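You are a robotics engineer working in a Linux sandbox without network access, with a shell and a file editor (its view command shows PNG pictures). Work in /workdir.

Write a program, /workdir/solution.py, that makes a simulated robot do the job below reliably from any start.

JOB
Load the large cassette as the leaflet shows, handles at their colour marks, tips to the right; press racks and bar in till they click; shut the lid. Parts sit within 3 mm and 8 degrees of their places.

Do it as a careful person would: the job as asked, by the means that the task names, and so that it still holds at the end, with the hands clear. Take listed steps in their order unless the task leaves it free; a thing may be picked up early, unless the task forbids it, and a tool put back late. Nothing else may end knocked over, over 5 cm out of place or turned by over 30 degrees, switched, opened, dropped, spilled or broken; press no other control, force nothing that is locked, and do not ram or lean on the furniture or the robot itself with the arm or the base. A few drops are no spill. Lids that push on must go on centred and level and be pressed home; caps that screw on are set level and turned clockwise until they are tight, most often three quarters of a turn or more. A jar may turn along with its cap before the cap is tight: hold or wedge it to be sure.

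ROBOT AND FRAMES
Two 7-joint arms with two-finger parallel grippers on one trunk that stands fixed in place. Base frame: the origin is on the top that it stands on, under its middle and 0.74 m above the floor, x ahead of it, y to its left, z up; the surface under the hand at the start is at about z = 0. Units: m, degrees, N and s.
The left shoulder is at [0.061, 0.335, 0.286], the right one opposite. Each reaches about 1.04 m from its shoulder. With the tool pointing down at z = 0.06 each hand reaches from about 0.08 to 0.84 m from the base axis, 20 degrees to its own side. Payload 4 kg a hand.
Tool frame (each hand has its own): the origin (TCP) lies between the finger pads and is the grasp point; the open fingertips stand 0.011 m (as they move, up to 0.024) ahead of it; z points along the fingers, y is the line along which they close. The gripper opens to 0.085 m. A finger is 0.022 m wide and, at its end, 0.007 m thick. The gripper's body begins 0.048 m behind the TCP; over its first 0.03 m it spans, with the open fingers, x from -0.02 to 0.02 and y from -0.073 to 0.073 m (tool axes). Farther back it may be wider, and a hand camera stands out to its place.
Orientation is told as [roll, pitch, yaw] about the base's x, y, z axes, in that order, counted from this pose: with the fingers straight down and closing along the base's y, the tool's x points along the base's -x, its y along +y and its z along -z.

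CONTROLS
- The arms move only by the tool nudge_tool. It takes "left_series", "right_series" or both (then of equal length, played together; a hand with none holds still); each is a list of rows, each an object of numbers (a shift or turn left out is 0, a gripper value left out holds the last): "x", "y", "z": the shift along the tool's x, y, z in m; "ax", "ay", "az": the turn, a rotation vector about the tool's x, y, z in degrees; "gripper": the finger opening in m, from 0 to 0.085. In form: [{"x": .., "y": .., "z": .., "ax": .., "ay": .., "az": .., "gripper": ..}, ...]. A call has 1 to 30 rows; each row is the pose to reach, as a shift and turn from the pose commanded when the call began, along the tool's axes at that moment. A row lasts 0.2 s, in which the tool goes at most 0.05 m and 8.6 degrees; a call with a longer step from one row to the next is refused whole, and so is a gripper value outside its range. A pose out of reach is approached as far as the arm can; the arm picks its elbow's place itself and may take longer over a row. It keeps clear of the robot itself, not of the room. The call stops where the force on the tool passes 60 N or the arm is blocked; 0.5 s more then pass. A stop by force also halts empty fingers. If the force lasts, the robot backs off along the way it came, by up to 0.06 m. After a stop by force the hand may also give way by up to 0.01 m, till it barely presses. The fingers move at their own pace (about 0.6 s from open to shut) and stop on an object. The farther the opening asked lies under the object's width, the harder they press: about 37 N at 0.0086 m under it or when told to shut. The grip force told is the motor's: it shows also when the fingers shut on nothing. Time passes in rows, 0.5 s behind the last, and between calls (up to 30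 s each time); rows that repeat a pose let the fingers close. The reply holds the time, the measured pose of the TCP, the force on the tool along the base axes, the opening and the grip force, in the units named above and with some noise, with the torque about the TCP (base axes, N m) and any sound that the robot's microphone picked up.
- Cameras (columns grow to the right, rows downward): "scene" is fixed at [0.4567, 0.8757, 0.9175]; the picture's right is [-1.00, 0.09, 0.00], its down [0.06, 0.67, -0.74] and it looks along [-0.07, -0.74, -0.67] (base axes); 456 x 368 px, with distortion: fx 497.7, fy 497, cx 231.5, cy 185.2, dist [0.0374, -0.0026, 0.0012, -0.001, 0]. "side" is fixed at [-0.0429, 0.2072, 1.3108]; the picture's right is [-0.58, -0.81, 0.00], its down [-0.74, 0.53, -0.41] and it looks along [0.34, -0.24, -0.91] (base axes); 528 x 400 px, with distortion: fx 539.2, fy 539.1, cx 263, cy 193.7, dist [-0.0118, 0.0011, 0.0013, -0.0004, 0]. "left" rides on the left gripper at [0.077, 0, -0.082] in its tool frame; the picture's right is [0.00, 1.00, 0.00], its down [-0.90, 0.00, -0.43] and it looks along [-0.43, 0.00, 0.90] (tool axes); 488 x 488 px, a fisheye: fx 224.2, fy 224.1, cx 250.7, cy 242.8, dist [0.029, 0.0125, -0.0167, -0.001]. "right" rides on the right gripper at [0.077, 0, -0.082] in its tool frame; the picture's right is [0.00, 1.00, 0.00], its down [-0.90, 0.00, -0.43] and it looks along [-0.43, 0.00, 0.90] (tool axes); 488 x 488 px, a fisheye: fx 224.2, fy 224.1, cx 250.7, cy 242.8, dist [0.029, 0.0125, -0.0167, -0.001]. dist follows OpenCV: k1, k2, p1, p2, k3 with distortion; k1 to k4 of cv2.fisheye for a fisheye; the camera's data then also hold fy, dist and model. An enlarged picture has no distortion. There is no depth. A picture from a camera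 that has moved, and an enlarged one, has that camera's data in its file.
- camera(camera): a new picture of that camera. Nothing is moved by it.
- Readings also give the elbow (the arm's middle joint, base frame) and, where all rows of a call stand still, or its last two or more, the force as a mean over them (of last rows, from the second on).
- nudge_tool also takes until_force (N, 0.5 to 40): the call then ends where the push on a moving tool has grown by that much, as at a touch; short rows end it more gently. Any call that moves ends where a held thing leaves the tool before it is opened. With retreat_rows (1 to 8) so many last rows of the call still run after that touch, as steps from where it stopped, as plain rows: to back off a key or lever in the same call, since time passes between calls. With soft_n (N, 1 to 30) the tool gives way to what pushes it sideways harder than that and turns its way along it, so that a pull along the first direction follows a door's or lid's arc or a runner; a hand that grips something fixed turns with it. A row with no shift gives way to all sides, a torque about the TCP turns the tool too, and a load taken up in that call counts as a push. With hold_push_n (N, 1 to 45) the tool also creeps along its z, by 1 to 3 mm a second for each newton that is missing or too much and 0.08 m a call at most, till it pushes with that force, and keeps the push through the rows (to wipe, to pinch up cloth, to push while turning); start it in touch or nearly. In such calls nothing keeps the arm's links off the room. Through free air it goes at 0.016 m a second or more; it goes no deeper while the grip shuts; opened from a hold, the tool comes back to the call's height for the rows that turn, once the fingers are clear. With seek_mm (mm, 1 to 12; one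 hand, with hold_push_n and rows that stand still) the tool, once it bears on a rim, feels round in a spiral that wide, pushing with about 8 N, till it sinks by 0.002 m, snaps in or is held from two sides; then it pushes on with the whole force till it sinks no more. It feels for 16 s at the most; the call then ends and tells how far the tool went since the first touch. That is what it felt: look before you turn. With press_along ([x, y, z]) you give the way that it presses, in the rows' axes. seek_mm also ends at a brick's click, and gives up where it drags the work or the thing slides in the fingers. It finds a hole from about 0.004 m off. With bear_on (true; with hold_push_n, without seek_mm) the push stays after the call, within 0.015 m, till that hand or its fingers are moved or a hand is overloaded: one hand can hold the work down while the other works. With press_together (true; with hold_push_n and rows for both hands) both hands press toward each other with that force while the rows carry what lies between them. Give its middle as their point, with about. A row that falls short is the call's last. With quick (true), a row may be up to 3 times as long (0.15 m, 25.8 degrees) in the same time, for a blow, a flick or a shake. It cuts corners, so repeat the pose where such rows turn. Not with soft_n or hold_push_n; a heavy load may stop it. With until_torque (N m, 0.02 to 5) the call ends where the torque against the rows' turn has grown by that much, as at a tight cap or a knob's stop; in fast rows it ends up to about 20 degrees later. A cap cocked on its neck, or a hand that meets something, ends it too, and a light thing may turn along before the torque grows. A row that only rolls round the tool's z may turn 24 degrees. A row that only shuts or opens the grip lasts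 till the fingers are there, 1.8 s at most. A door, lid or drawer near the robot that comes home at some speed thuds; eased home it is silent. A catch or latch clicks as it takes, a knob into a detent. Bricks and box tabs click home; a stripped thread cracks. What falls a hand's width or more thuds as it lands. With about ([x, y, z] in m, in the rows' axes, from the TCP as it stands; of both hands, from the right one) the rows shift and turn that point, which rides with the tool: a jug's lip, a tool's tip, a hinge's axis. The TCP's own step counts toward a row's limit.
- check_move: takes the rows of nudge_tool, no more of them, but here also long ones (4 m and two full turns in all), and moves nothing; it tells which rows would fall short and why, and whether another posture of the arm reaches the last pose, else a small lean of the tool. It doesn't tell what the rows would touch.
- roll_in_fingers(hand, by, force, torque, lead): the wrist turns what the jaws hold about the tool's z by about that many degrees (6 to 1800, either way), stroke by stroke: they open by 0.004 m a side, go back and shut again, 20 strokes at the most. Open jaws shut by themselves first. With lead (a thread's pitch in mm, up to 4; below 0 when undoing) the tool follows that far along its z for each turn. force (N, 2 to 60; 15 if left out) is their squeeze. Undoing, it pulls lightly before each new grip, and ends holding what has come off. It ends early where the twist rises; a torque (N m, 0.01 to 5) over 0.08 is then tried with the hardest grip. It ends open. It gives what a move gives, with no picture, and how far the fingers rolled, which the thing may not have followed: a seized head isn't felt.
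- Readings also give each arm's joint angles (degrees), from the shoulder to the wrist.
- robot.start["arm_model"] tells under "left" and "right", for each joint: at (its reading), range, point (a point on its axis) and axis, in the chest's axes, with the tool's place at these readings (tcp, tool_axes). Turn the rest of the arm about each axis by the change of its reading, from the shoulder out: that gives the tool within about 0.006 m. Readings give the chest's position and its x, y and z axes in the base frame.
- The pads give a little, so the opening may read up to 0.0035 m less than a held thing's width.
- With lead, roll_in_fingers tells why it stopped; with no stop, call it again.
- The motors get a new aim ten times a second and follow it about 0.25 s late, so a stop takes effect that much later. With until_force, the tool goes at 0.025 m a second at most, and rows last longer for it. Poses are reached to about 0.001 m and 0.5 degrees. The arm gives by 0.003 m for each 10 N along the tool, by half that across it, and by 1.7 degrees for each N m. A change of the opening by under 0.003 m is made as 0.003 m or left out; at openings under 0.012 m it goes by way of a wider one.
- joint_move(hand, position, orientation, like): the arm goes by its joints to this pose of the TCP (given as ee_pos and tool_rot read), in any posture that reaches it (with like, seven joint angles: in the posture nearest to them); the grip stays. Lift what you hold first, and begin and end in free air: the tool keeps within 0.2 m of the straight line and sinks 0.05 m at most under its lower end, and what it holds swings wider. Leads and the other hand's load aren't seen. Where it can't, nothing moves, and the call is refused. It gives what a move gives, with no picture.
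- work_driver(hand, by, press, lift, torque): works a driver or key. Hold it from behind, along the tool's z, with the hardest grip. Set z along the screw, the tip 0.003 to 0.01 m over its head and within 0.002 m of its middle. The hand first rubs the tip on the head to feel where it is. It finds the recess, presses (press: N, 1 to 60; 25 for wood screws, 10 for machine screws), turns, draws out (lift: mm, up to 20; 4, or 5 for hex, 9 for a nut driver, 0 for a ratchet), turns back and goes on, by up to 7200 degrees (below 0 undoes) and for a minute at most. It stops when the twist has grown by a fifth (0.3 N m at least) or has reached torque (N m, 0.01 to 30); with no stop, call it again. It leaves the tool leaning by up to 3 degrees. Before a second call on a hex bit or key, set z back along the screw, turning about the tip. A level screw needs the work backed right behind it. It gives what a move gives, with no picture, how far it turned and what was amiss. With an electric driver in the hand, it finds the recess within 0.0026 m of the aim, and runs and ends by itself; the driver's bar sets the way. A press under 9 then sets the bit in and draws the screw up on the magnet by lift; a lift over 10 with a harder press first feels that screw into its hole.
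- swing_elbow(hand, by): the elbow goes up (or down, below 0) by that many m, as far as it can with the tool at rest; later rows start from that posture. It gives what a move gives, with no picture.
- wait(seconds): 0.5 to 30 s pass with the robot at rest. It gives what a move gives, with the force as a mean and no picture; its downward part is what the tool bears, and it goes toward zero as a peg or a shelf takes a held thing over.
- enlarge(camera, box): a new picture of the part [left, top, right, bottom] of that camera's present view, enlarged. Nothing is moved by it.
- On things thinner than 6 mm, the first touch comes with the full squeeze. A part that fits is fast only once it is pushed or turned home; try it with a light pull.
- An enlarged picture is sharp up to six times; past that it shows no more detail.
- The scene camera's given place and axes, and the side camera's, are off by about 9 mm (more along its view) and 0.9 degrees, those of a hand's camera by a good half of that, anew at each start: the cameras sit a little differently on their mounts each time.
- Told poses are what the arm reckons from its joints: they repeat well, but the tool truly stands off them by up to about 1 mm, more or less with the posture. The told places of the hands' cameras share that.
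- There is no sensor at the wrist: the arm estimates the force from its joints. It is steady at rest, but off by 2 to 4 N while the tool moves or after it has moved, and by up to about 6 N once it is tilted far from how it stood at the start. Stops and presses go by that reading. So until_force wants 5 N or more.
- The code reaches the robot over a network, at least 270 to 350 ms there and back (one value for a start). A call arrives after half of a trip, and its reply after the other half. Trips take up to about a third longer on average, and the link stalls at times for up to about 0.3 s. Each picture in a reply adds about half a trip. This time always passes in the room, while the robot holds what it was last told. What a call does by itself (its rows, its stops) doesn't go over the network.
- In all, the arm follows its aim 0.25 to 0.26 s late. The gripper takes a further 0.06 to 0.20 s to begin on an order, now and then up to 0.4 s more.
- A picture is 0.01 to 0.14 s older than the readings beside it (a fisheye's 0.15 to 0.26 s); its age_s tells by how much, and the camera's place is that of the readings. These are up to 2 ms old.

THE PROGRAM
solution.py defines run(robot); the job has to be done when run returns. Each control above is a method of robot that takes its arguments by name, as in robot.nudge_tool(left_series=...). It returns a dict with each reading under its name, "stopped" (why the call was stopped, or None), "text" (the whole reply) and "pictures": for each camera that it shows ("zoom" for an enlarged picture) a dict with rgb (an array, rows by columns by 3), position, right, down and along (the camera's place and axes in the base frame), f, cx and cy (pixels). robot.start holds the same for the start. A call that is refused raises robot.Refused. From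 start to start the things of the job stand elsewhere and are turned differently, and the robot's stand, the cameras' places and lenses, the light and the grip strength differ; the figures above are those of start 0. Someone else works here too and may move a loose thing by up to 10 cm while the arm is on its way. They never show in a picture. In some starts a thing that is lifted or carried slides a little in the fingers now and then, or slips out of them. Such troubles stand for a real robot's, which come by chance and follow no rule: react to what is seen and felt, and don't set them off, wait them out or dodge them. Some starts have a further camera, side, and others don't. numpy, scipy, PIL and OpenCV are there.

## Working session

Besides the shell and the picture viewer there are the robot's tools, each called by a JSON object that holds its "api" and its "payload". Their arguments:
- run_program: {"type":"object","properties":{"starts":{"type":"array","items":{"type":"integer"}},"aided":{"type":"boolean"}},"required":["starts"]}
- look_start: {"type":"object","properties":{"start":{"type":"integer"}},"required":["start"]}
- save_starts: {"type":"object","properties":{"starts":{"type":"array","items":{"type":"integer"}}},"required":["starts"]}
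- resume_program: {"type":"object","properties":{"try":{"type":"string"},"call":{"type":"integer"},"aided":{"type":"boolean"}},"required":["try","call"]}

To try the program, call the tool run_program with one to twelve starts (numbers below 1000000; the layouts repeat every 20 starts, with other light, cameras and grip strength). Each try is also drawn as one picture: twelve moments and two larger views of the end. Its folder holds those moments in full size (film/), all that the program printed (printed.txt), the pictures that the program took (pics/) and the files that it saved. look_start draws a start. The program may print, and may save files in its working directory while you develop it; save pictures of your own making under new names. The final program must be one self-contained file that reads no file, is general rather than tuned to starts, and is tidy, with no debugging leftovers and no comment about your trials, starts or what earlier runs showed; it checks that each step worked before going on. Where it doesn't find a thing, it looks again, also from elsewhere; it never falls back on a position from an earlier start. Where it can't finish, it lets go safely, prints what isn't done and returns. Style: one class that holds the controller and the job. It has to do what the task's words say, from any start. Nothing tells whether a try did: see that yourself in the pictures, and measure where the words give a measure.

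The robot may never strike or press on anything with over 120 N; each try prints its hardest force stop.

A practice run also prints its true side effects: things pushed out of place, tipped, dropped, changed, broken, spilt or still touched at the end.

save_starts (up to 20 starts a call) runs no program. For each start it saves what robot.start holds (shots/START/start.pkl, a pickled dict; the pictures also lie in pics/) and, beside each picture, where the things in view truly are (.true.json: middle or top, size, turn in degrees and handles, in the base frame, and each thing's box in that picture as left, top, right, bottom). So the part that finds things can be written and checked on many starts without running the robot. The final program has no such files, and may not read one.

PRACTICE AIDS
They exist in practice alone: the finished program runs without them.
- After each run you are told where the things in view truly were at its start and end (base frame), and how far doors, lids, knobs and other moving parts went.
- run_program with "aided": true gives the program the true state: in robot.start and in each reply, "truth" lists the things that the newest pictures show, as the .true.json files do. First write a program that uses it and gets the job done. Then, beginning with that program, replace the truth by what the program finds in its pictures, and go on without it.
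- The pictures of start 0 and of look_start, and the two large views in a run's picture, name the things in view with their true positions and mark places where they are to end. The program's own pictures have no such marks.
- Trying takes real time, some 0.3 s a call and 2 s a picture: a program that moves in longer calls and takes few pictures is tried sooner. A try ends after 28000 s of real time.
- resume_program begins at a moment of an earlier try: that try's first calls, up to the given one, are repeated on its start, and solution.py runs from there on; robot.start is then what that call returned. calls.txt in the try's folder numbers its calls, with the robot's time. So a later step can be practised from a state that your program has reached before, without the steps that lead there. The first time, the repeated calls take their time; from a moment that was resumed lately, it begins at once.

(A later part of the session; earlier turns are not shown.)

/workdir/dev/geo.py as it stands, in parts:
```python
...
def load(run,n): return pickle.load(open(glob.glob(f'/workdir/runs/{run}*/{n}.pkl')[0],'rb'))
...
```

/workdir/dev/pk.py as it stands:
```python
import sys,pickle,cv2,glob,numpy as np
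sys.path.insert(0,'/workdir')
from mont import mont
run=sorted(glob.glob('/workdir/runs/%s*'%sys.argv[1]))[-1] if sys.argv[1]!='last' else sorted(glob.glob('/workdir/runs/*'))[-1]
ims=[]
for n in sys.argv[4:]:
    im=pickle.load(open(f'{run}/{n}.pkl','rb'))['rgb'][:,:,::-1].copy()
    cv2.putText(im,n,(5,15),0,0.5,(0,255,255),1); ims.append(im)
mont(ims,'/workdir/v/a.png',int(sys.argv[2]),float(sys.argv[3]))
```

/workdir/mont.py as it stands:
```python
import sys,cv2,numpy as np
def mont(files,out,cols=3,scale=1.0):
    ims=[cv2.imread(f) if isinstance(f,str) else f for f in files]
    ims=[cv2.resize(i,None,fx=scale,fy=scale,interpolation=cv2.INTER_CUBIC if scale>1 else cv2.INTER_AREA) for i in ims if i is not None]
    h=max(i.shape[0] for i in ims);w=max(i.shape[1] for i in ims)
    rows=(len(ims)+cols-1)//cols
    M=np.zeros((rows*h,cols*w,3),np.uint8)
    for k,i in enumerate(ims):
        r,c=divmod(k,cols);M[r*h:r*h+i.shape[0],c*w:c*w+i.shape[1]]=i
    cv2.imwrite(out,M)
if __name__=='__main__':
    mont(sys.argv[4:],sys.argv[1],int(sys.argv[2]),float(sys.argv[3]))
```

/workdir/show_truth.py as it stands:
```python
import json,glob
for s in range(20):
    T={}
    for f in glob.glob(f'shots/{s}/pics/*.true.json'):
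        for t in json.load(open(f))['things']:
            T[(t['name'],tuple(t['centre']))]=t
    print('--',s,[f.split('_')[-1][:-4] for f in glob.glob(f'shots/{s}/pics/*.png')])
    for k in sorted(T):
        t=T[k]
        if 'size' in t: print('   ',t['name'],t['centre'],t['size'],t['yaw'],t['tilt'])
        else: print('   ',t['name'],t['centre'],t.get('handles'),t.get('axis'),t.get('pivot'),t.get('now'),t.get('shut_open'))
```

View /workdir/start0/pics/000_scene.png

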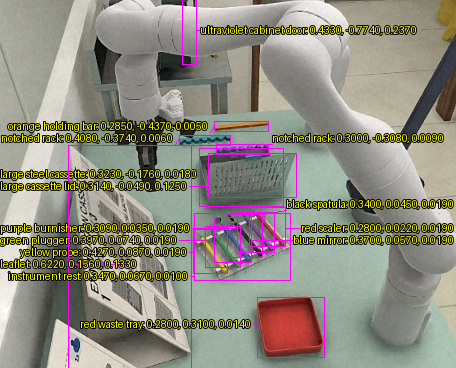

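```bash
cd /workdir; python show_truth.py | tail -n +150 | grep -E "^--|rack|bar|steel|rest|leaflet|tray|trap|prop|door"; python - <<'E'
import pickle
s=pickle.load(open('shots/1/start.pkl','rb'))
print(s.keys())
for k,p in s['pictures'].items(): print(k,{a:(b if a!='rgb' else b.shape) for a,b in p.items()})
print(s['text'])
E
```

```text
    instrument rest [0.336, -0.025, 0.01] [0.13, 0.196, 0.02] -106.0 0
    large steel cassette [0.438, -0.324, 0.018] [0.204, 0.18, 0.035] -166.0 0
    leaflet [0.598, 0.031, 0.133] [0.42, 0.193, 0.265] -92.0 0
    mouth prop [0.35, -0.85, 0.129] [0.034, 0.026, 0.018] 110.0 0
    notched rack [0.155, -0.563, 0.006] [0.012, 0.156, 0.018] -165.0 90
    notched rack [0.184, -0.384, 0.006] [0.012, 0.156, 0.018] -151.0 90
    orange holding bar [0.386, -0.561, 0.005] [0.014, 0.172, 0.01] 118.0 0
    red waste tray [0.28, 0.16, 0.014] [0.12, 0.12, 0.028] -90.0 0
    ultraviolet cabinet door [0.433, -0.924, 0.237] [[0.396, -1.036, 0.237]] [0.0, 0.0, -1.0] [0.43, -0.777, 0.132] 0.0 [0.0, 110.0]
-- 10 ['scene', 'left', 'right', 'side']
    green trap lid [0.29, 0.6, 0.107] [0.088, 0.088, 0.043] -90.0 0
    instrument rest [0.314, 0.194, 0.01] [0.13, 0.196, 0.02] -76.0 0
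    large steel cassette [0.417, -0.083, 0.018] [0.204, 0.18, 0.035] 88.0 0
    leaflet [0.66, 0.257, 0.133] [0.42, 0.193, 0.265] -90.0 0
    notched rack [0.201, -0.212, 0.006] [0.012, 0.156, 0.018] -97.0 90
    notched rack [0.37, -0.284, 0.009] [0.012, 0.156, 0.018] -95.0 0
    orange holding bar [0.44, -0.348, 0.005] [0.014, 0.172, 0.01] 91.0 0
    red waste tray [0.28, 0.41, 0.014] [0.12, 0.12, 0.028] -90.0 0
-- 11 ['scene', 'left', 'right', 'side']
    instrument rest [0.276, 0.127, 0.01] [0.13, 0.196, 0.02] -94.0 0
    large steel cassette [0.256, -0.097, 0.018] [0.204, 0.18, 0.035] 177.0 0
    leaflet [0.608, 0.157, 0.133] [0.42, 0.193, 0.265] -75.0 0
    mouth prop [0.35, -0.65, 0.129] [0.034, 0.026, 0.018] 110.0 0
    notched rack [0.344, -0.274, 0.006] [0.012, 0.156, 0.018] 84.0 90
    notched rack [0.421, -0.108, 0.006] [0.012, 0.156, 0.018] 4.0 90
    orange holding bar [0.205, -0.35, 0.005] [0.014, 0.172, 0.01] -114.0 0
    red waste tray [0.28, 0.36, 0.014] [0.12, 0.12, 0.028] -90.0 0
    ultraviolet cabinet door [0.433, -0.724, 0.237] [[0.396, -0.836, 0.237]] [0.0, 0.0, -1.0] [0.43, -0.577, 0.132] 0.0 [0.0, 110.0]
-- 12 ['scene', 'left', 'right', 'side']
    instrument rest [0.303, 0.141, 0.01] [0.13, 0.196, 0.02] -70.0 0
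    large steel cassette [0.269, -0.11, 0.018] [0.204, 0.18, 0.035] 8.0 0
    leaflet [0.646, 0.12, 0.133] [0.42, 0.193, 0.265] -95.0 0
    notched rack [0.335, -0.33, 0.006] [0.012, 0.156, 0.018] 121.0 90
    notched rack [0.37, -0.243, 0.009] [0.012, 0.156, 0.018] -86.0 0
    orange holding bar [0.292, -0.432, 0.005] [0.014, 0.172, 0.01] -68.0 0
    red waste tray [0.28, 0.36, 0.014] [0.12, 0.12, 0.028] -90.0 0
-- 13 ['scene', 'left', 'right', 'side']
    green trap lid [0.29, 0.55, 0.107] [0.088, 0.088, 0.043] -90.0 0
    instrument rest [0.345, 0.162, 0.01] [0.13, 0.196, 0.02] -64.0 0
    large steel cassette [0.361, -0.111, 0.018] [0.204, 0.18, 0.035] 13.0 0
    leaflet [0.611, 0.208, 0.133] [0.42, 0.193, 0.265] -95.0 0
    notched rack [0.307, -0.297, 0.009] [0.012, 0.156, 0.018] -91.0 0
    notched rack [0.364, -0.259, 0.009] [0.012, 0.156, 0.018] -84.0 0
    orange holding bar [0.222, -0.38, 0.005] [0.014, 0.172, 0.01] -64.0 0
    red waste tray [0.28, 0.36, 0.014] [0.12, 0.12, 0.028] -90.0 0
-- 14 ['scene', 'left', 'right', 'side']
    green trap lid [0.24, 0.6, 0.107] [0.088, 0.088, 0.043] -90.0 0
    instrument rest [0.267, 0.201, 0.01] [0.13, 0.196, 0.02] -73.0 0
    large steel cassette [0.203, -0.046, 0.018] [0.204, 0.18, 0.035] -90.0 0
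    leaflet [0.554, 0.197, 0.133] [0.42, 0.193, 0.265] -78.0 0
    leaflet [0.573, 0.72, 0.133] [0.42, 0.193, 0.265] -90.0 0
    notched rack [0.221, -0.333, 0.006] [0.012, 0.156, 0.018] 96.0 90
    notched rack [0.273, -0.226, 0.006] [0.012, 0.156, 0.018] 118.0 90
    orange holding bar [0.446, -0.258, 0.005] [0.014, 0.172, 0.01] 172.0 0
    red waste tray [0.23, 0.41, 0.014] [0.12, 0.12, 0.028] -90.0 0
-- 15 ['scene', 'left', 'right', 'side']
    green trap lid [0.29, 0.55, 0.107] [0.088, 0.088, 0.043] -90.0 0
    instrument rest [0.292, 0.151, 0.01] [0.13, 0.196, 0.02] -73.0 0
    large steel cassette [0.342, -0.117, 0.018] [0.204, 0.18, 0.035] -77.0 0
    leaflet [0.593, 0.179, 0.133] [0.42, 0.193, 0.265] -87.0 0
    notched rack [0.111, -0.13, 0.006] [0.012, 0.156, 0.018] 20.0 90
    notched rack [0.423, -0.378, 0.006] [0.012, 0.156, 0.018] 94.0 90
    orange holding bar [0.256, -0.309, 0.005] [0.014, 0.172, 0.01] 82.0 0
    red waste tray [0.28, 0.36, 0.014] [0.12, 0.12, 0.028] -90.0 0
    suction trap [0.29, 0.55, 0.049] [0.17, 0.14, 0.098] -90.0 0
-- 16 ['scene', 'left', 'right', 'side']
    green trap lid [0.29, 0.55, 0.107] [0.088, 0.088, 0.043] -90.0 0
    instrument rest [0.281, 0.172, 0.01] [0.13, 0.196, 0.02] -86.0 0
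    large steel cassette [0.354, -0.093, 0.018] [0.204, 0.18, 0.035] -91.0 0
    leaflet [0.67, 0.163, 0.133] [0.42, 0.193, 0.265] -90.0 0
    notched rack [0.299, -0.223, 0.006] [0.012, 0.156, 0.018] -92.0 90
    notched rack [0.3, -0.329, 0.009] [0.012, 0.156, 0.018] -71.0 0
    orange holding bar [0.143, -0.15, 0.005] [0.014, 0.172, 0.01] -149.0 0
    red waste tray [0.28, 0.36, 0.014] [0.12, 0.12, 0.028] -90.0 0
    suction trap [0.29, 0.55, 0.049] [0.17, 0.14, 0.098] -90.0 0
-- 17 ['scene', 'left', 'right', 'side']
    instrument rest [0.291, 0.151, 0.01] [0.13, 0.196, 0.02] -73.0 0
    large steel cassette [0.471, -0.19, 0.018] [0.204, 0.18, 0.035] 142.0 0
    leaflet [0.597, 0.205, 0.133] [0.42, 0.193, 0.265] -96.0 0
    notched rack [0.201, -0.243, 0.006] [0.012, 0.156, 0.018] 3.0 90
    notched rack [0.279, -0.431, 0.006] [0.012, 0.156, 0.018] 99.0 90
    orange holding bar [0.433, -0.359, 0.005] [0.014, 0.172, 0.01] 93.0 0
    red waste tray [0.28, 0.36, 0.014] [0.12, 0.12, 0.028] -90.0 0
-- 18 ['scene', 'left', 'right', 'side']
    green trap lid [0.29, 0.55, 0.107] [0.088, 0.088, 0.043] -90.0 0
    instrument rest [0.332, 0.148, 0.01] [0.13, 0.196, 0.02] -55.0 0
    large steel cassette [0.383, -0.12, 0.018] [0.204, 0.18, 0.035] -84.0 0
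    leaflet [0.644, 0.122, 0.133] [0.42, 0.193, 0.265] -97.0 0
    notched rack [0.155, -0.04, 0.006] [0.012, 0.156, 0.018] 4.0 90
    notched rack [0.354, -0.262, 0.009] [0.012, 0.156, 0.018] -89.0 0
    orange holding bar [0.312, -0.341, 0.005] [0.014, 0.172, 0.01] -71.0 0
    red waste tray [0.28, 0.36, 0.014] [0.12, 0.12, 0.028] -90.0 0
    suction trap [0.29, 0.55, 0.049] [0.17, 0.14, 0.098] -90.0 0
-- 19 ['scene', 'left', 'right', 'side']
    instrument rest [0.194, -0.044, 0.01] [0.13, 0.196, 0.02] -70.0 0
    large steel cassette [0.323, -0.311, 0.018] [0.204, 0.18, 0.035] -88.0 0
    leaflet [0.613, -0.085, 0.133] [0.42, 0.193, 0.265] -85.0 0
    mouth prop [0.35, -0.85, 0.129] [0.034, 0.026, 0.018] 110.0 0
    notched rack [0.152, -0.583, 0.006] [0.012, 0.156, 0.018] -77.0 90
    notched rack [0.383, -0.514, 0.006] [0.012, 0.156, 0.018] 67.0 90
    orange holding bar [0.172, -0.485, 0.005] [0.014, 0.172, 0.01] -113.0 0
    red waste tray [0.28, 0.16, 0.014] [0.12, 0.12, 0.028] -90.0 0
dict_keys(['stopped', 'text', 'time_s', 'left_ee_pos', 'left_tool_rot', 'left_ft_force', 'left_wrist_torque', 'left_grip_width', 'left_grip_force', 'left_joint angles', 'left_elbow', 'right_ee_pos', 'right_tool_rot', 'right_ft_force', 'right_wrist_torque', 'right_grip_width', 'right_grip_force', 'right_joint angles', 'right_elbow', 'chest position', 'chest axes', 'pictures', 'arm_model'])
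scene {'position': array([-0.1844, -0.6934,  1.1205]), 'right': array([ 0.8189, -0.574 ,  0.    ]), 'down': array([-0.4538, -0.6475, -0.6122]), 'along': array([ 0.3514,  0.5013, -0.7907]), 'f': 497.7, 'cx': 231.5, 'cy': 185.2, 'fy': 497.0, 'dist': array([ 0.0374, -0.0026,  0.0012, -0.001 ,  0.    ]), 'model': 'radial', 'age_s': 0.095, 'rgb': (368, 456, 3)}
right {'position': array([ 0.3879, -0.2832,  0.3526]), 'right': array([5.e-04, 1.e+00, 2.e-04]), 'down': array([ 9.021e-01, -5.000e-04,  4.317e-01]), 'along': array([ 0.4317,  0.    , -0.9021]), 'f': 224.2, 'cx': 250.7, 'cy': 242.8, 'fy': 224.1, 'dist': array([ 0.029 ,  0.0125, -0.0167, -0.001 ]), 'model': 'fisheye', 'age_s': 0.169, 'rgb': (488, 488, 3)}
left {'position': array([0.3661, 0.1233, 0.3297]), 'right': array([-1.e-04,  1.e+00,  3.e-04]), 'down': array([0.9023, 0.    , 0.431 ]), 'along': array([ 4.310e-01,  3.000e-04, -9.023e-01]), 'f': 224.2, 'cx': 250.7, 'cy': 242.8, 'fy': 224.1, 'dist': array([ 0.029 ,  0.0125, -0.0167, -0.001 ]), 'model': 'fisheye', 'age_s': 0.227, 'rgb': (488, 488, 3)}
side {'position': array([0.4756, 0.7613, 0.4163]), 'right': array([-0.9633,  0.2684,  0.    ]), 'down': array([ 0.1067,  0.383 , -0.9176]), 'along': array([-0.2462, -0.8839, -0.3976]), 'f': 512.5, 'cx': 263.0, 'cy': 193.7, 'fy': 512.4, 'dist': array([-0.0118,  0.0011,  0.0013, -0.0004,  0.    ]), 'model': 'radial', 'age_s': 0.086, 'rgb': (400, 528, 3)}
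time_s: 0.0
left_ee_pos: [0.4431, 0.1224, 0.2483]
left_tool_rot: [0.0, 0.0, 0.0]
left_ft_force: [0.0, 0.0, 0.0]
left_wrist_torque: [0.0, 0.0, 0.0]
left_grip_width: 0.0851
left_grip_force: 0.1
left_joint angles: [4.5, 24.2, -34.4, 91.7, 14.4, 68.6, 138.1]
left_elbow: [0.2292, 0.323, 0.6709]
right_ee_pos: [0.464, -0.283, 0.27]
right_tool_rot: [0.0, -0.1, 0.0]
right_ft_force: [0.0, -0.1, 0.2]
right_wrist_torque: [0.02, -0.01, 0.0]
right_grip_width: 0.0851
right_grip_force: 0.0
right_joint angles: [-41.3, 40.4, -84.5, 93.7, 40.5, 83.6, 133.0]
right_elbow: [0.254, -0.515, 0.61]
chest position: [0.0001, 0.0, 0.2858]
chest axes: [[1.0, 0.0004, 0.0], [-0.0004, 1.0, 0.0], [0.0, 0.0, 1.0]]
```

```bash
cd /workdir; ls runs/003_start0/*.pkl runs/004_start0/*.pkl runs/005_start0/*.pkl | xargs -n1 basename | tr '\n' ' '; python dev/pk.py 003 3 1 cal0 cal1 rackside rackup bar inst; cp v/a.png v/b.png; python dev/pk.py 005 3 1 held over in1 t0 t2 t4
```

```text
bar.pkl cal0.pkl cal1.pkl cal2.pkl cal3.pkl cal4.pkl cal5.pkl chan2.pkl holderB.pkl holderB2.pkl holderF.pkl holderF2.pkl inst.pkl leaf0.pkl leaf1.pkl leaf2.pkl leaf3.pkl leaf4.pkl q0.pkl q1.pkl q2.pkl q3.pkl rackside.pkl rackside2.pkl rackup.pkl tips1.pkl tips2.pkl all2.pkl bar.pkl chan2.pkl chan3.pkl fing0.pkl fing18.pkl fing40.pkl fing85.pkl holderB2.pkl holderF2.pkl inst.pkl inst2.pkl leaf0.pkl leaf1.pkl leaf2.pkl leaf3.pkl leaf4.pkl rackside.pkl rackside2.pkl rackup.pkl tips1.pkl tips2.pkl tips3.pkl tips4.pkl held.pkl in1.pkl over.pkl t0.pkl t1.pkl t2.pkl t3.pkl t4.pkl 
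```

View /workdir/v/b.png

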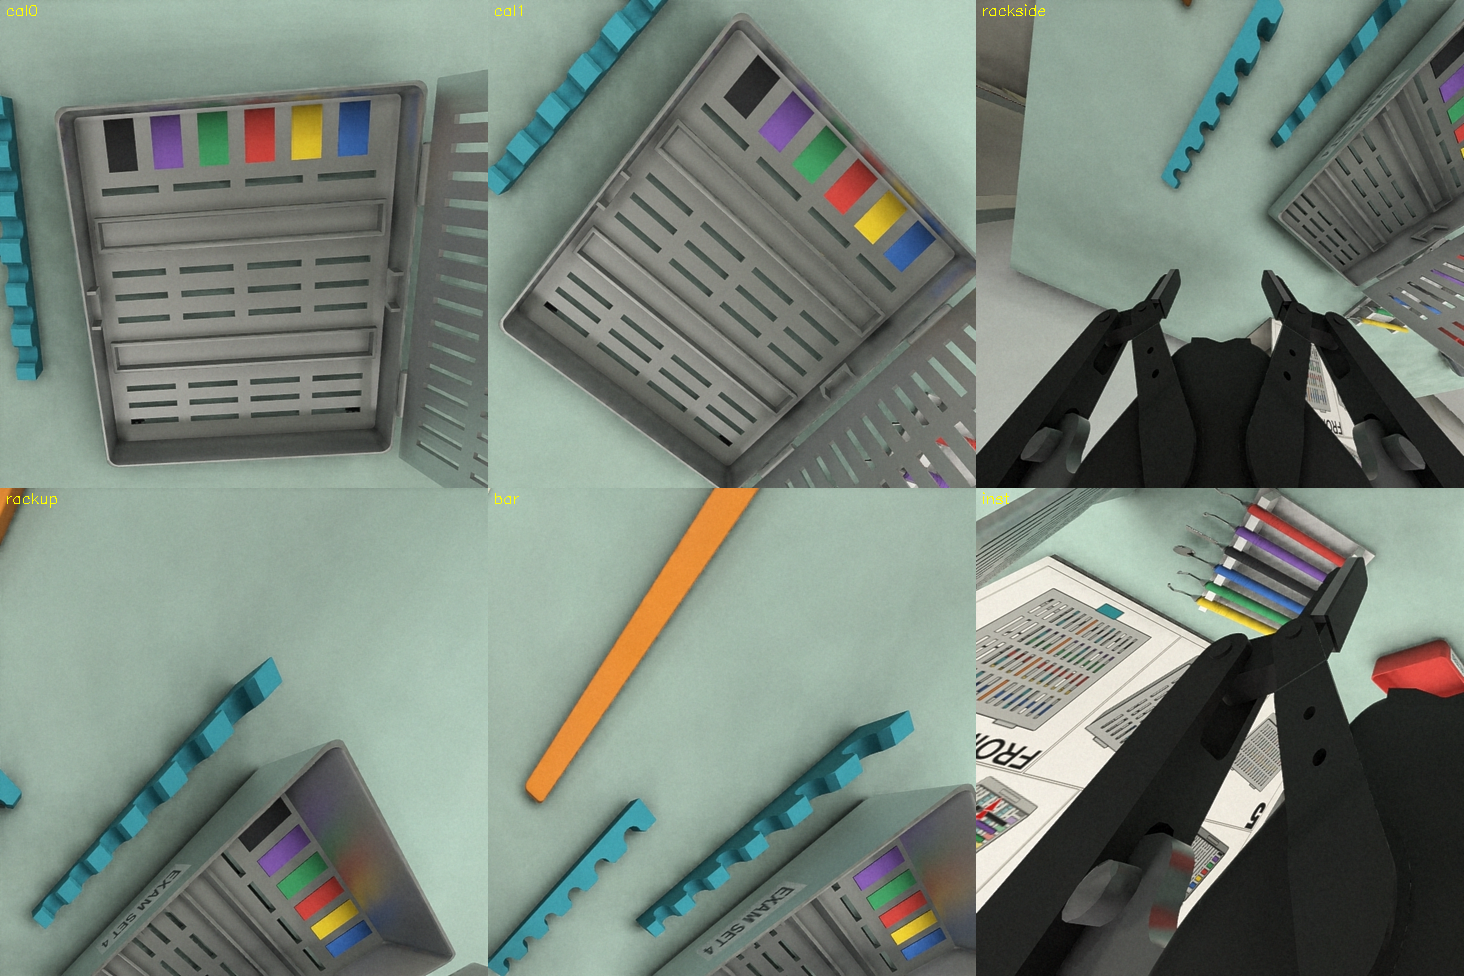

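View /workdir/v/a.png

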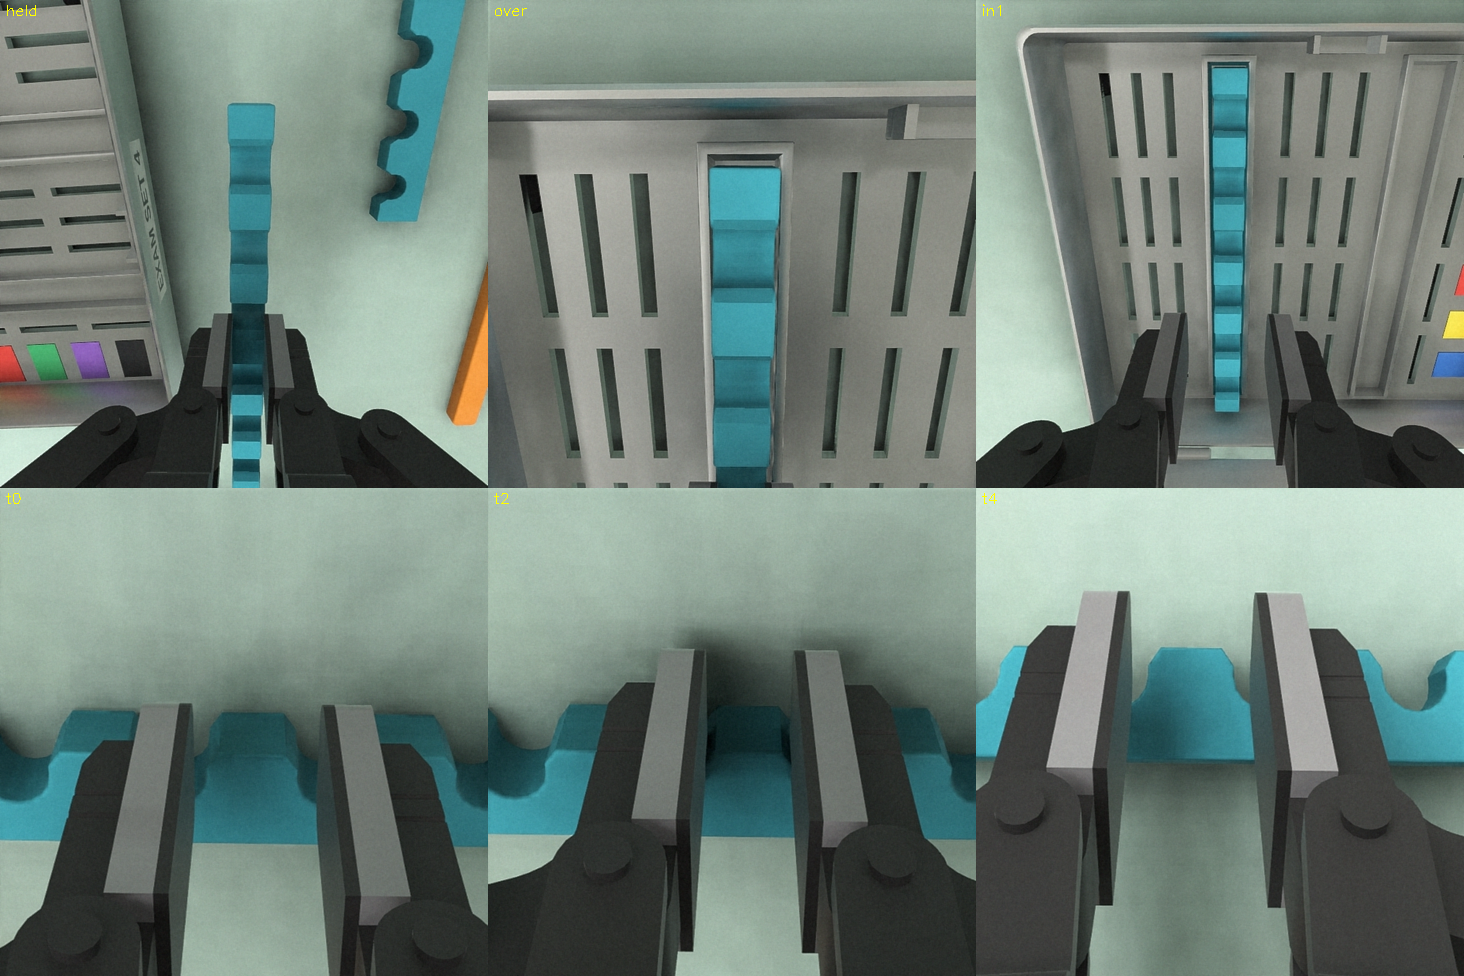

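```bash
cd /workdir; python dev/pk.py 004 3 1 inst inst2 tips1 tips3 fing18 fing85; cp v/a.png v/b.png; python mont.py v/a.png 5 0.65 $(for i in $(seq 0 19); do echo shots/$i/pics/*_right.png; done)
```

```text
(no output)
```

View /workdir/v/b.png

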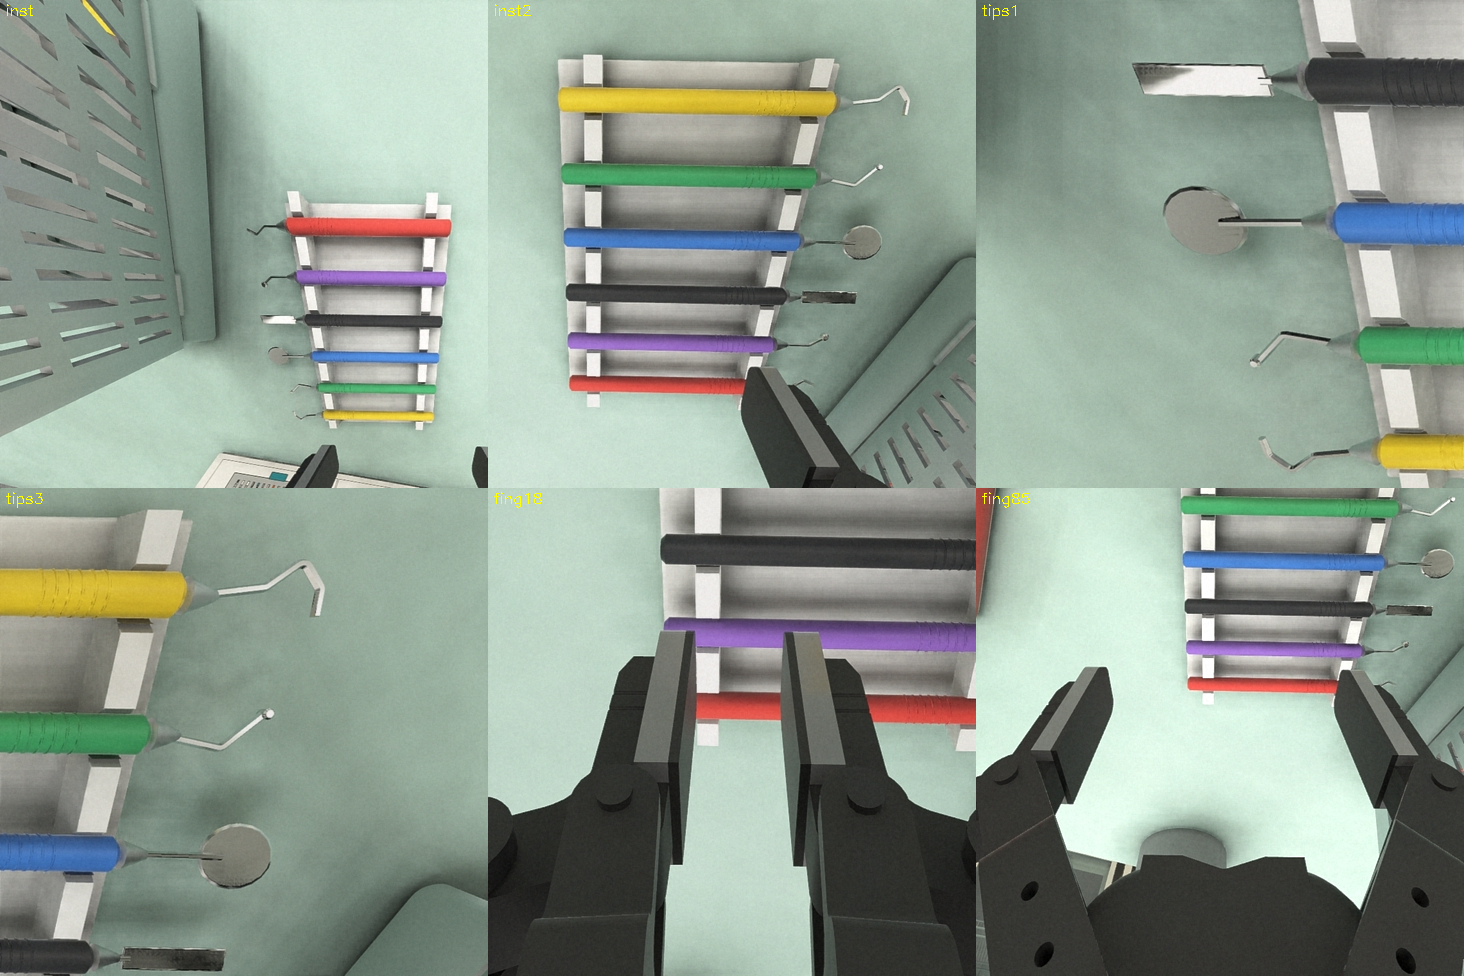

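View /workdir/v/a.png

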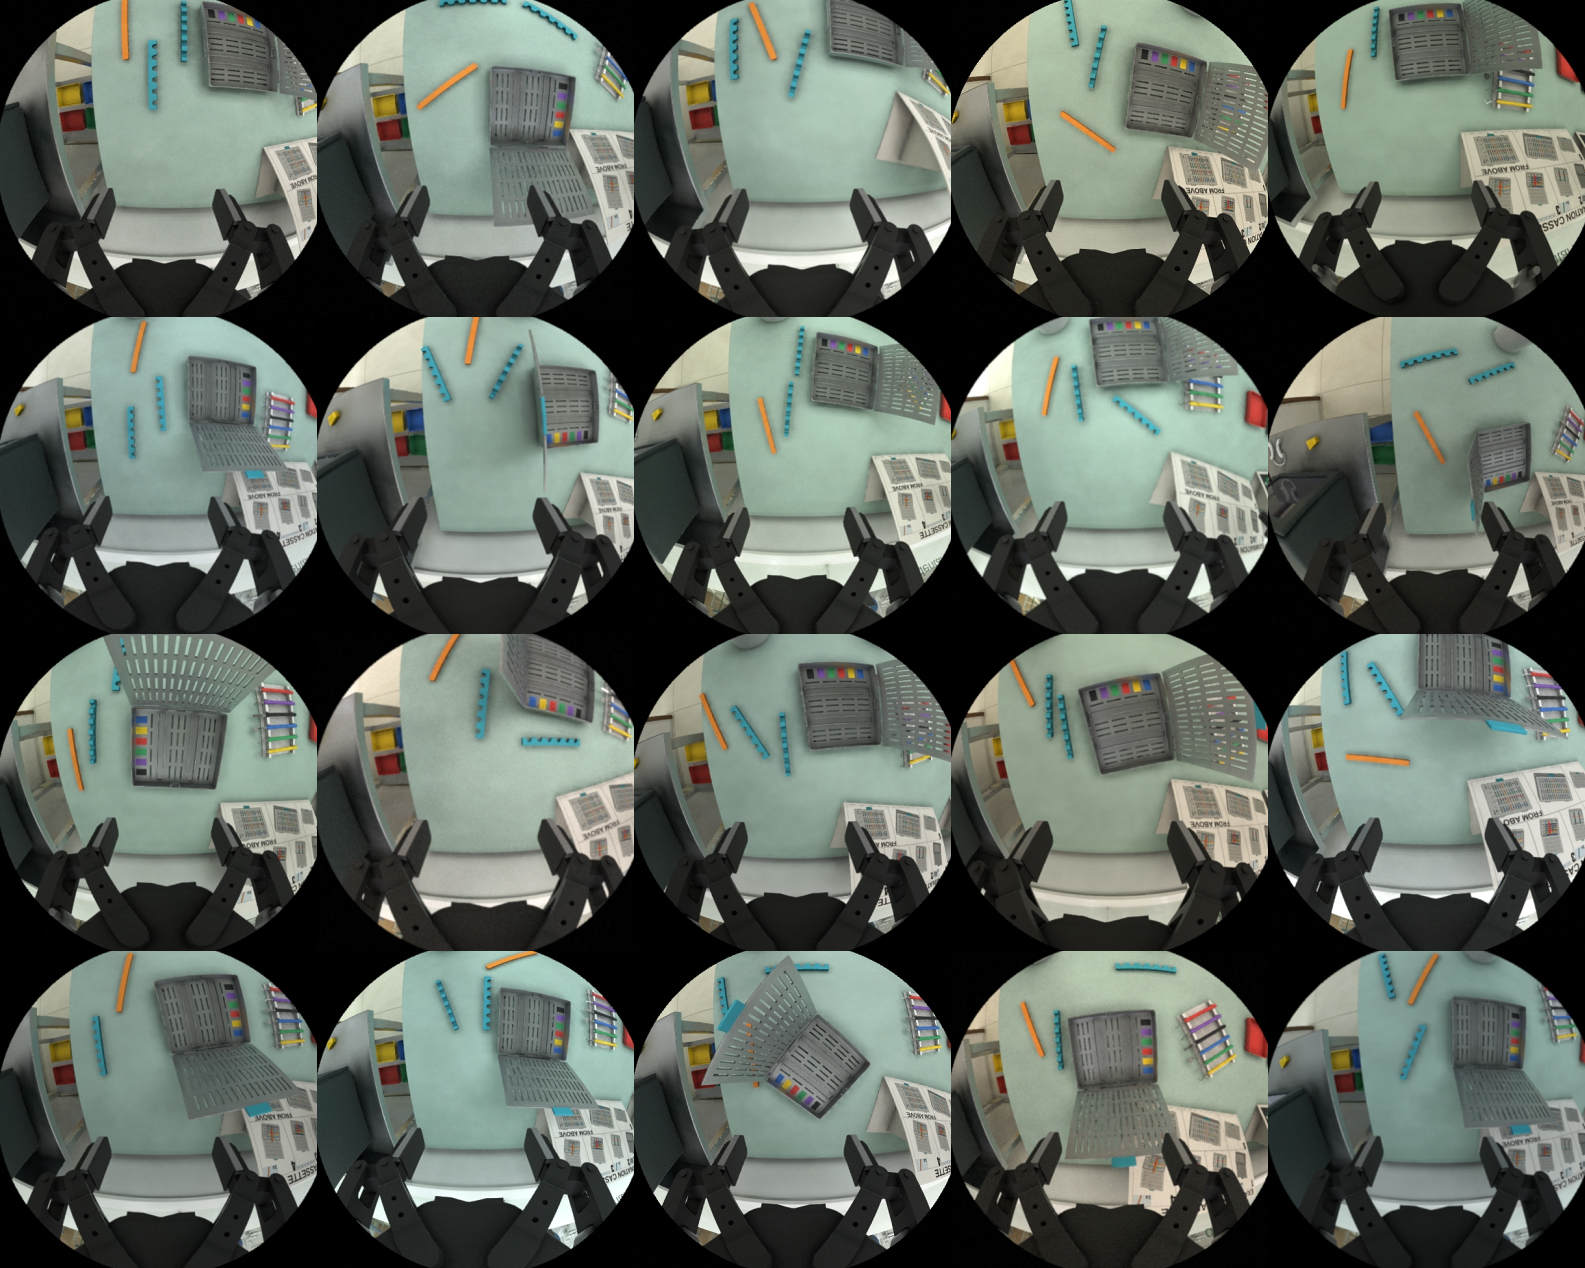

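```bash
cd /workdir; cat > dev/col.py <<'E'
import pickle,json,glob,numpy as np,cv2
np.set_printoptions(precision=2,suppress=True,linewidth=200)
def proj(p,X):
    R=np.array([p['right'],p['down'],p['along']]).T; v=(X-p['position'])@R
    rho=np.hypot(v[...,0],v[...,1]); th=np.arctan2(rho,v[...,2]); d=p['dist']
    r=th*(1+d[0]*th**2+d[1]*th**4+d[2]*th**6+d[3]*th**8)*p['f']
    return np.stack([p['cx']+r*v[...,0]/rho,p['cy']+r*v[...,1]/rho],-1)
REF=np.array([155,185,170.])
for s in range(20):
  st=pickle.load(open(f'shots/{s}/start.pkl','rb'))
  for h in('left','right'):
    p=st['pictures'][h]; im=p['rgb']
    hsv=cv2.cvtColor(im.astype(np.float32)/255,cv2.COLOR_RGB2HSV)
    m=(hsv[...,0]>80)&(hsv[...,0]<200)&(hsv[...,1]>.06)&(hsv[...,1]<.4)&(hsv[...,2]>.35); m[300:]=0
    tab=np.median(im[m],0)
    wb=np.clip(im*(REF/tab),0,400).astype(np.float32)
    H=cv2.cvtColor(wb/185,cv2.COLOR_RGB2HSV)
    out=[]
    for t in json.load(open(glob.glob(f'shots/{s}/pics/*_{h}.true.json')[0]))['things']:
        n=t['name']
        if 'size' in t and max(t['size'])>.15 and min(t['size'])<.013:
            u=proj(p,np.array(t['centre'])).round().astype(int)
            if not(5<u[0]<483 and 5<u[1]<300): continue
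            w=H[u[1]-4:u[1]+5,u[0]-4:u[0]+5].reshape(-1,3)
            k=np.argsort(w[:,2] if 'black' in n else -w[:,1])[:12]
            c=np.median(w[k],0); out.append('%s %d %.2f %.2f'%(n.split()[0][:3],*c))
    print(s,h[0],tab,np.percentile(H[m],[5,95],axis=0).T.ravel(),' | '.join(out))
E
python dev/col.py
```

```text
0 l [126. 150. 141.] [116.45 153.15   0.09   0.18   0.66   1.14] blu 215 0.66 1.02 | yel 52 0.78 1.31 | red 3 0.67 1.01 | gre 141 0.58 0.91 | pur 264 0.45 0.95 | bla 177 0.09 0.24 | not 184 0.75 0.43 | not 185 0.81 0.39 | ora 105 1.00 0.01
0 r [153. 174. 160.] [134.13 154.49   0.12   0.18   0.63   1.07] blu 156 0.09 0.71 | yel 52 0.62 1.11 | red 240 1.00 0.01 | gre 141 0.11 0.69 | pur 91 1.00 0.01 | bla 132 0.06 0.69 | not 187 0.66 0.77 | not 186 0.64 0.96 | ora 31 0.76 1.25
1 l [187. 214. 206.] [145.65 153.13   0.13   0.17   0.63   1.09] blu 215 0.60 0.79 | yel 54 0.72 1.14 | red 2 0.58 0.77 | gre 138 0.53 0.74 | pur 263 0.42 0.69 | bla 183 0.07 0.28 | not 120 1.00 0.00 | not 187 0.76 0.49 | ora 31 0.68 0.97
1 r [155. 181. 168.] [127.92 158.3    0.09   0.18   0.6    1.17] blu 214 0.59 0.76 | yel 52 0.68 1.11 | red 105 1.00 0.01 | gre 138 0.51 0.71 | pur 120 1.00 0.01 | bla 0 0.00 0.00 | not 184 0.71 0.49 | ora 31 0.76 1.29
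2 l [168. 183. 165.] [143.85 156.82   0.14   0.19   0.64   1.1 ] blu 215 0.65 0.98 | yel 52 0.74 1.21 | red 2 0.63 0.93 | gre 141 0.56 0.88 | pur 264 0.45 0.82 | bla 197 0.06 0.27 | not 184 0.66 0.55 | not 184 0.66 0.50 | ora 30 0.74 0.87
2 r [155. 178. 164.] [140.43 153.21   0.13   0.18   0.67   1.13] blu 179 1.00 0.01 | yel 52 0.68 1.08 | red 179 1.00 0.01 | gre 138 0.47 0.76 | pur 149 1.00 0.01 | bla 0 0.00 0.00 | not 187 0.69 0.60 | not 185 0.70 0.44 | ora 31 0.76 1.25
3 l [157. 175. 157.] [144.71 155.08   0.13   0.18   0.61   1.11] blu 214 0.66 0.84 | yel 53 0.74 1.12 | red 3 0.66 0.99 | gre 141 0.58 0.84 | pur 264 0.46 0.88 | bla 177 0.07 0.23 | not 183 0.72 0.45 | not 240 1.00 0.01 | ora 30 0.82 0.66
3 r [159. 177. 153.] [142.96 155.65   0.13   0.18   0.69   1.12] blu 214 0.56 0.86 | yel 53 0.54 1.12 | red 5 0.49 0.86 | gre 142 0.47 0.88 | pur 264 0.33 0.83 | bla 130 0.09 0.27 | not 187 0.72 0.54 | not 185 0.75 0.37 | ora 30 0.76 1.22
4 l [149. 166. 144.] [143.36 156.2    0.14   0.18   0.67   1.07] blu 216 0.66 0.97 | yel 51 0.74 1.22 | red 3 0.67 0.86 | gre 141 0.59 0.80 | pur 263 0.46 0.83 | bla 129 0.08 0.24 | not 135 1.00 0.01
4 r [141. 162. 140.] [136.97 158.83   0.08   0.18   0.6    1.08] blu 215 0.63 1.01 | yel 51 0.73 1.27 | red 137 0.11 0.72 | gre 139 0.55 0.83 | pur 252 0.16 0.72 | bla 140 0.10 0.43 | not 186 0.72 0.47 | ora 31 0.82 0.72
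5 l [151. 175. 164.] [137.7  155.03   0.1    0.17   0.63   1.09] blu 214 0.65 1.03 | yel 52 0.74 1.21 | red 3 0.66 1.10 | gre 143 0.57 0.89 | pur 266 0.46 0.94 | bla 206 0.09 0.24 | not 186 0.72 0.51 | not 186 0.79 0.46 | ora 13 1.00 0.23
5 r [137. 162. 155.] [131.95 157.21   0.08   0.18   0.64   1.25] blu 215 0.60 1.07 | yel 51 0.66 1.29 | red 3 0.61 1.11 | gre 140 0.50 0.92 | pur 264 0.41 0.99 | bla 184 0.08 0.33 | not 186 0.64 1.07 | not 186 0.63 0.96 | ora 30 0.76 1.33
6 l [155. 177. 166.] [143.23 152.95   0.12   0.18   0.67   1.09] blu 214 0.63 0.97 | yel 52 0.73 1.26 | gre 140 0.55 0.92 | bla 179 0.05 0.25 | not 149 1.00 0.01 | not 173 0.25 0.58 | ora 178 1.00 0.01
6 r [147. 170. 158.] [140.16 154.83   0.12   0.18   0.66   1.2 ] blu 216 0.58 0.98 | yel 51 0.65 1.29 | red 120 1.00 0.01 | gre 138 0.50 0.89 | pur 149 1.00 0.01 | bla 72 0.03 0.01 | not 186 0.63 1.02 | not 187 0.68 0.58 | ora 30 0.76 1.34
7 l [172. 203. 187.] [ 93.84 154.14   0.07   0.18   0.56   1.08] blu 214 0.65 0.94 | yel 53 0.75 1.18 | gre 141 0.58 0.88 | bla 178 0.10 0.24 | not 120 1.00 0.00 | not 184 0.65 0.58
7 r [153. 179. 161.] [117.9  152.85   0.06   0.18   0.59   1.13] blu 206 0.26 0.72 | yel 59 0.33 0.74 | red 254 1.00 0.01 | gre 138 0.28 0.71 | pur 219 0.15 0.59 | bla 133 0.10 0.61 | not 186 0.70 0.65 | not 186 0.66 0.79 | ora 31 0.74 1.27
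8 l [173. 195. 169.] [144.18 153.06   0.15   0.18   0.61   1.07] blu 215 0.64 0.91 | yel 52 0.75 1.14 | gre 141 0.56 0.86 | bla 82 0.08 0.22 | not 183 0.73 0.48 | not 183 0.68 0.47 | ora 240 1.00 0.01
8 r [160. 188. 171.] [109.99 155.68   0.07   0.18   0.6    1.14] blu 215 0.62 0.99 | yel 52 0.68 1.23 | red 10 0.33 0.77 | gre 141 0.53 0.89 | pur 236 0.10 0.65 | bla 136 0.08 0.72 | not 187 0.64 0.81 | not 187 0.63 1.09 | ora 31 0.74 1.30
9 l [152. 169. 149.] [145.11 153.55   0.12   0.18   0.69   1.14] blu 215 0.64 1.03 | yel 53 0.73 1.22 | red 3 0.65 1.06 | gre 140 0.56 0.90 | pur 264 0.44 0.97 | bla 151 0.05 0.28 | not 185 0.78 0.37 | not 185 0.73 0.50 | ora 30 0.77 0.72
9 r [134. 151. 135.] [145.49 157.41   0.14   0.18   0.71   1.11] blu 216 0.59 0.93 | yel 52 0.65 1.21 | red 4 0.58 0.86 | gre 140 0.50 0.80 | pur 263 0.40 0.77 | bla 159 0.06 0.26 | not 186 0.68 0.78 | not 187 0.65 0.98 | ora 29 0.77 1.20
10 l [147. 171. 156.] [133.15 156.29   0.09   0.18   0.65   1.09] blu 215 0.66 1.06 | yel 51 0.76 1.26 | red 3 0.65 1.05 | gre 140 0.57 0.91 | pur 263 0.46 0.87 | bla 184 0.08 0.24 | not 240 1.00 0.01 | not 200 1.00 0.03
10 r [138. 162. 147.] [126.8  156.88   0.08   0.17   0.64   1.14] blu 214 0.65 1.14 | yel 52 0.73 1.34 | red 3 0.66 1.19 | gre 141 0.56 0.98 | pur 265 0.44 1.04 | bla 173 0.06 0.31 | not 151 0.13 0.75 | not 186 0.68 0.62 | ora 29 0.76 1.22
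11 l [152. 175. 161.] [141.4  156.8    0.12   0.18   0.66   1.09] blu 213 0.66 0.98 | yel 52 0.76 1.24 | red 2 0.64 0.83 | gre 142 0.59 0.90 | pur 264 0.46 0.79 | bla 178 0.08 0.25 | not 186 0.76 0.46 | not 177 0.56 0.34 | ora 120 1.00 0.01
11 r [157. 173. 160.] [143.06 155.84   0.15   0.19   0.69   1.16] blu 216 0.56 0.94 | yel 53 0.67 1.27 | red 120 1.00 0.01 | gre 138 0.50 0.83 | pur 120 1.00 0.01 | bla 172 0.07 0.27 | not 185 0.65 0.78 | not 185 0.64 0.82 | ora 30 0.76 1.17
12 l [115. 131. 122.] [147.38 155.65   0.15   0.18   0.77   1.07] blu 216 0.68 0.90 | yel 51 0.77 1.25 | red 2 0.67 1.00 | gre 141 0.59 0.85 | pur 263 0.47 0.89 | bla 200 0.05 0.21 | not 187 0.72 0.50 | not 186 0.64 0.89 | ora 30 0.79 0.79
12 r [136. 156. 144.] [140.54 154.55   0.11   0.18   0.67   1.17] blu 212 0.45 0.91 | yel 52 0.71 1.30 | red 132 0.07 0.71 | gre 147 0.12 0.72 | pur 137 0.08 0.72 | bla 132 0.08 0.65 | not 187 0.68 0.79 | not 186 0.65 0.84 | ora 30 0.79 0.83
13 l [138. 160. 146.] [138.39 155.86   0.11   0.19   0.66   1.14] blu 215 0.66 0.99 | yel 51 0.74 1.20 | red 3 0.66 1.09 | gre 140 0.58 0.88 | pur 265 0.46 0.91 | bla 187 0.08 0.28 | not 184 0.68 0.47 | not 186 0.77 0.42 | ora 0 1.00 0.03
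13 r [143. 158. 139.] [143.01 153.87   0.12   0.18   0.69   1.18] blu 204 0.22 0.79 | yel 88 0.12 0.80 | red 11 0.21 0.74 | gre 140 0.39 0.84 | pur 141 0.10 0.67 | bla 118 0.07 0.31 | not 187 0.65 0.58 | not 185 0.64 0.41 | ora 30 0.75 1.26
14 l [130. 153. 142.] [ 93.34 153.88   0.07   0.19   0.68   1.12] blu 214 0.63 0.94 | yel 52 0.74 1.16 | red 149 1.00 0.01 | gre 140 0.56 0.82 | pur 240 1.00 0.03 | bla 171 0.08 0.25
14 r [149. 173. 163.] [141.58 159.75   0.1    0.18   0.64   1.12] blu 215 0.64 1.10 | yel 62 0.16 0.99 | red 3 0.64 1.10 | gre 141 0.55 0.96 | pur 264 0.44 0.98 | bla 170 0.05 0.29 | not 186 0.66 0.60 | not 186 0.65 0.90 | ora 29 0.75 1.25
15 l [158. 182. 169.] [144.41 153.63   0.13   0.18   0.64   1.07] blu 215 0.64 0.98 | yel 52 0.75 1.22 | red 2 0.64 0.93 | gre 141 0.57 0.88 | pur 264 0.45 0.85 | bla 169 0.06 0.24 | not 120 1.00 0.01 | ora 149 1.00 0.01
15 r [120. 141. 131.] [139.57 156.33   0.1    0.18   0.67   1.21] blu 215 0.64 1.12 | yel 51 0.72 1.34 | red 1 0.86 0.37 | gre 140 0.56 0.93 | pur 264 0.44 1.01 | bla 180 0.07 0.28 | not 186 0.69 0.55 | ora 30 0.77 1.36
16 l [139. 166. 157.] [132.62 155.     0.08   0.18   0.62   1.07] blu 214 0.65 1.04 | yel 51 0.76 1.27 | red 3 0.65 1.04 | gre 142 0.58 0.90 | pur 264 0.46 0.87 | bla 179 0.10 0.21 | not 176 0.80 0.01 | ora 44 1.00 0.01
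16 r [143. 172. 162.] [ 81.89 157.76   0.07   0.19   0.6    1.2 ] blu 214 0.61 0.96 | yel 53 0.67 1.40 | red 2 0.60 0.86 | gre 141 0.52 0.92 | pur 262 0.42 0.92 | bla 186 0.12 0.29 | not 186 0.66 0.66 | not 188 0.71 0.69 | ora 32 0.75 1.17
17 l [151. 174. 162.] [143.82 154.15   0.11   0.18   0.64   1.09] blu 214 0.65 1.03 | yel 51 0.74 1.26 | red 2 0.64 1.02 | gre 141 0.57 0.90 | pur 263 0.44 0.88 | bla 162 0.06 0.28 | not 183 0.50 0.68 | not 184 0.70 0.48 | ora 59 0.13 0.54
17 r [138. 159. 149.] [139.9  154.78   0.1    0.18   0.66   1.23] blu 214 0.64 1.15 | yel 52 0.72 1.38 | red 0 1.00 0.08 | gre 141 0.56 0.99 | pur 265 0.43 1.05 | bla 184 0.06 0.27 | not 186 0.73 0.53 | not 186 0.63 1.04 | ora 34 0.45 0.70
18 l [152. 170. 149.] [146.52 155.24   0.15   0.18   0.69   1.07] blu 215 0.65 0.96 | yel 52 0.74 1.21 | red 3 0.64 0.92 | gre 141 0.57 0.84 | pur 264 0.45 0.83 | bla 182 0.07 0.26 | not 184 0.45 0.61 | not 183 1.00 0.01
18 r [158. 172. 152.] [142.42 156.7    0.13   0.18   0.65   1.15] blu 214 0.64 1.03 | yel 53 0.72 1.19 | red 4 0.67 1.12 | gre 140 0.56 0.88 | pur 265 0.44 0.95 | bla 182 0.04 0.28 | not 187 0.67 0.51 | not 183 0.67 0.45 | ora 30 0.76 1.23
19 l [130. 153. 145.] [134.35 153.8    0.1    0.18   0.65   1.12] blu 215 0.64 1.06 | yel 50 0.73 1.27 | red 2 0.64 1.07 | gre 141 0.56 0.92 | pur 264 0.44 0.96 | bla 174 0.07 0.27 | not 185 0.68 0.50 | not 188 0.95 0.22 | ora 29 0.74 0.76
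19 r [121. 146. 140.] [ 71.36 154.06   0.06   0.18   0.65   1.16] blu 215 0.62 1.05 | yel 51 0.68 1.36 | red 0 1.00 0.01 | gre 141 0.53 0.93 | pur 240 1.00 0.03 | bla 181 0.09 0.30 | not 187 0.65 0.98 | not 186 0.65 1.01 | ora 29 0.77 1.29
```

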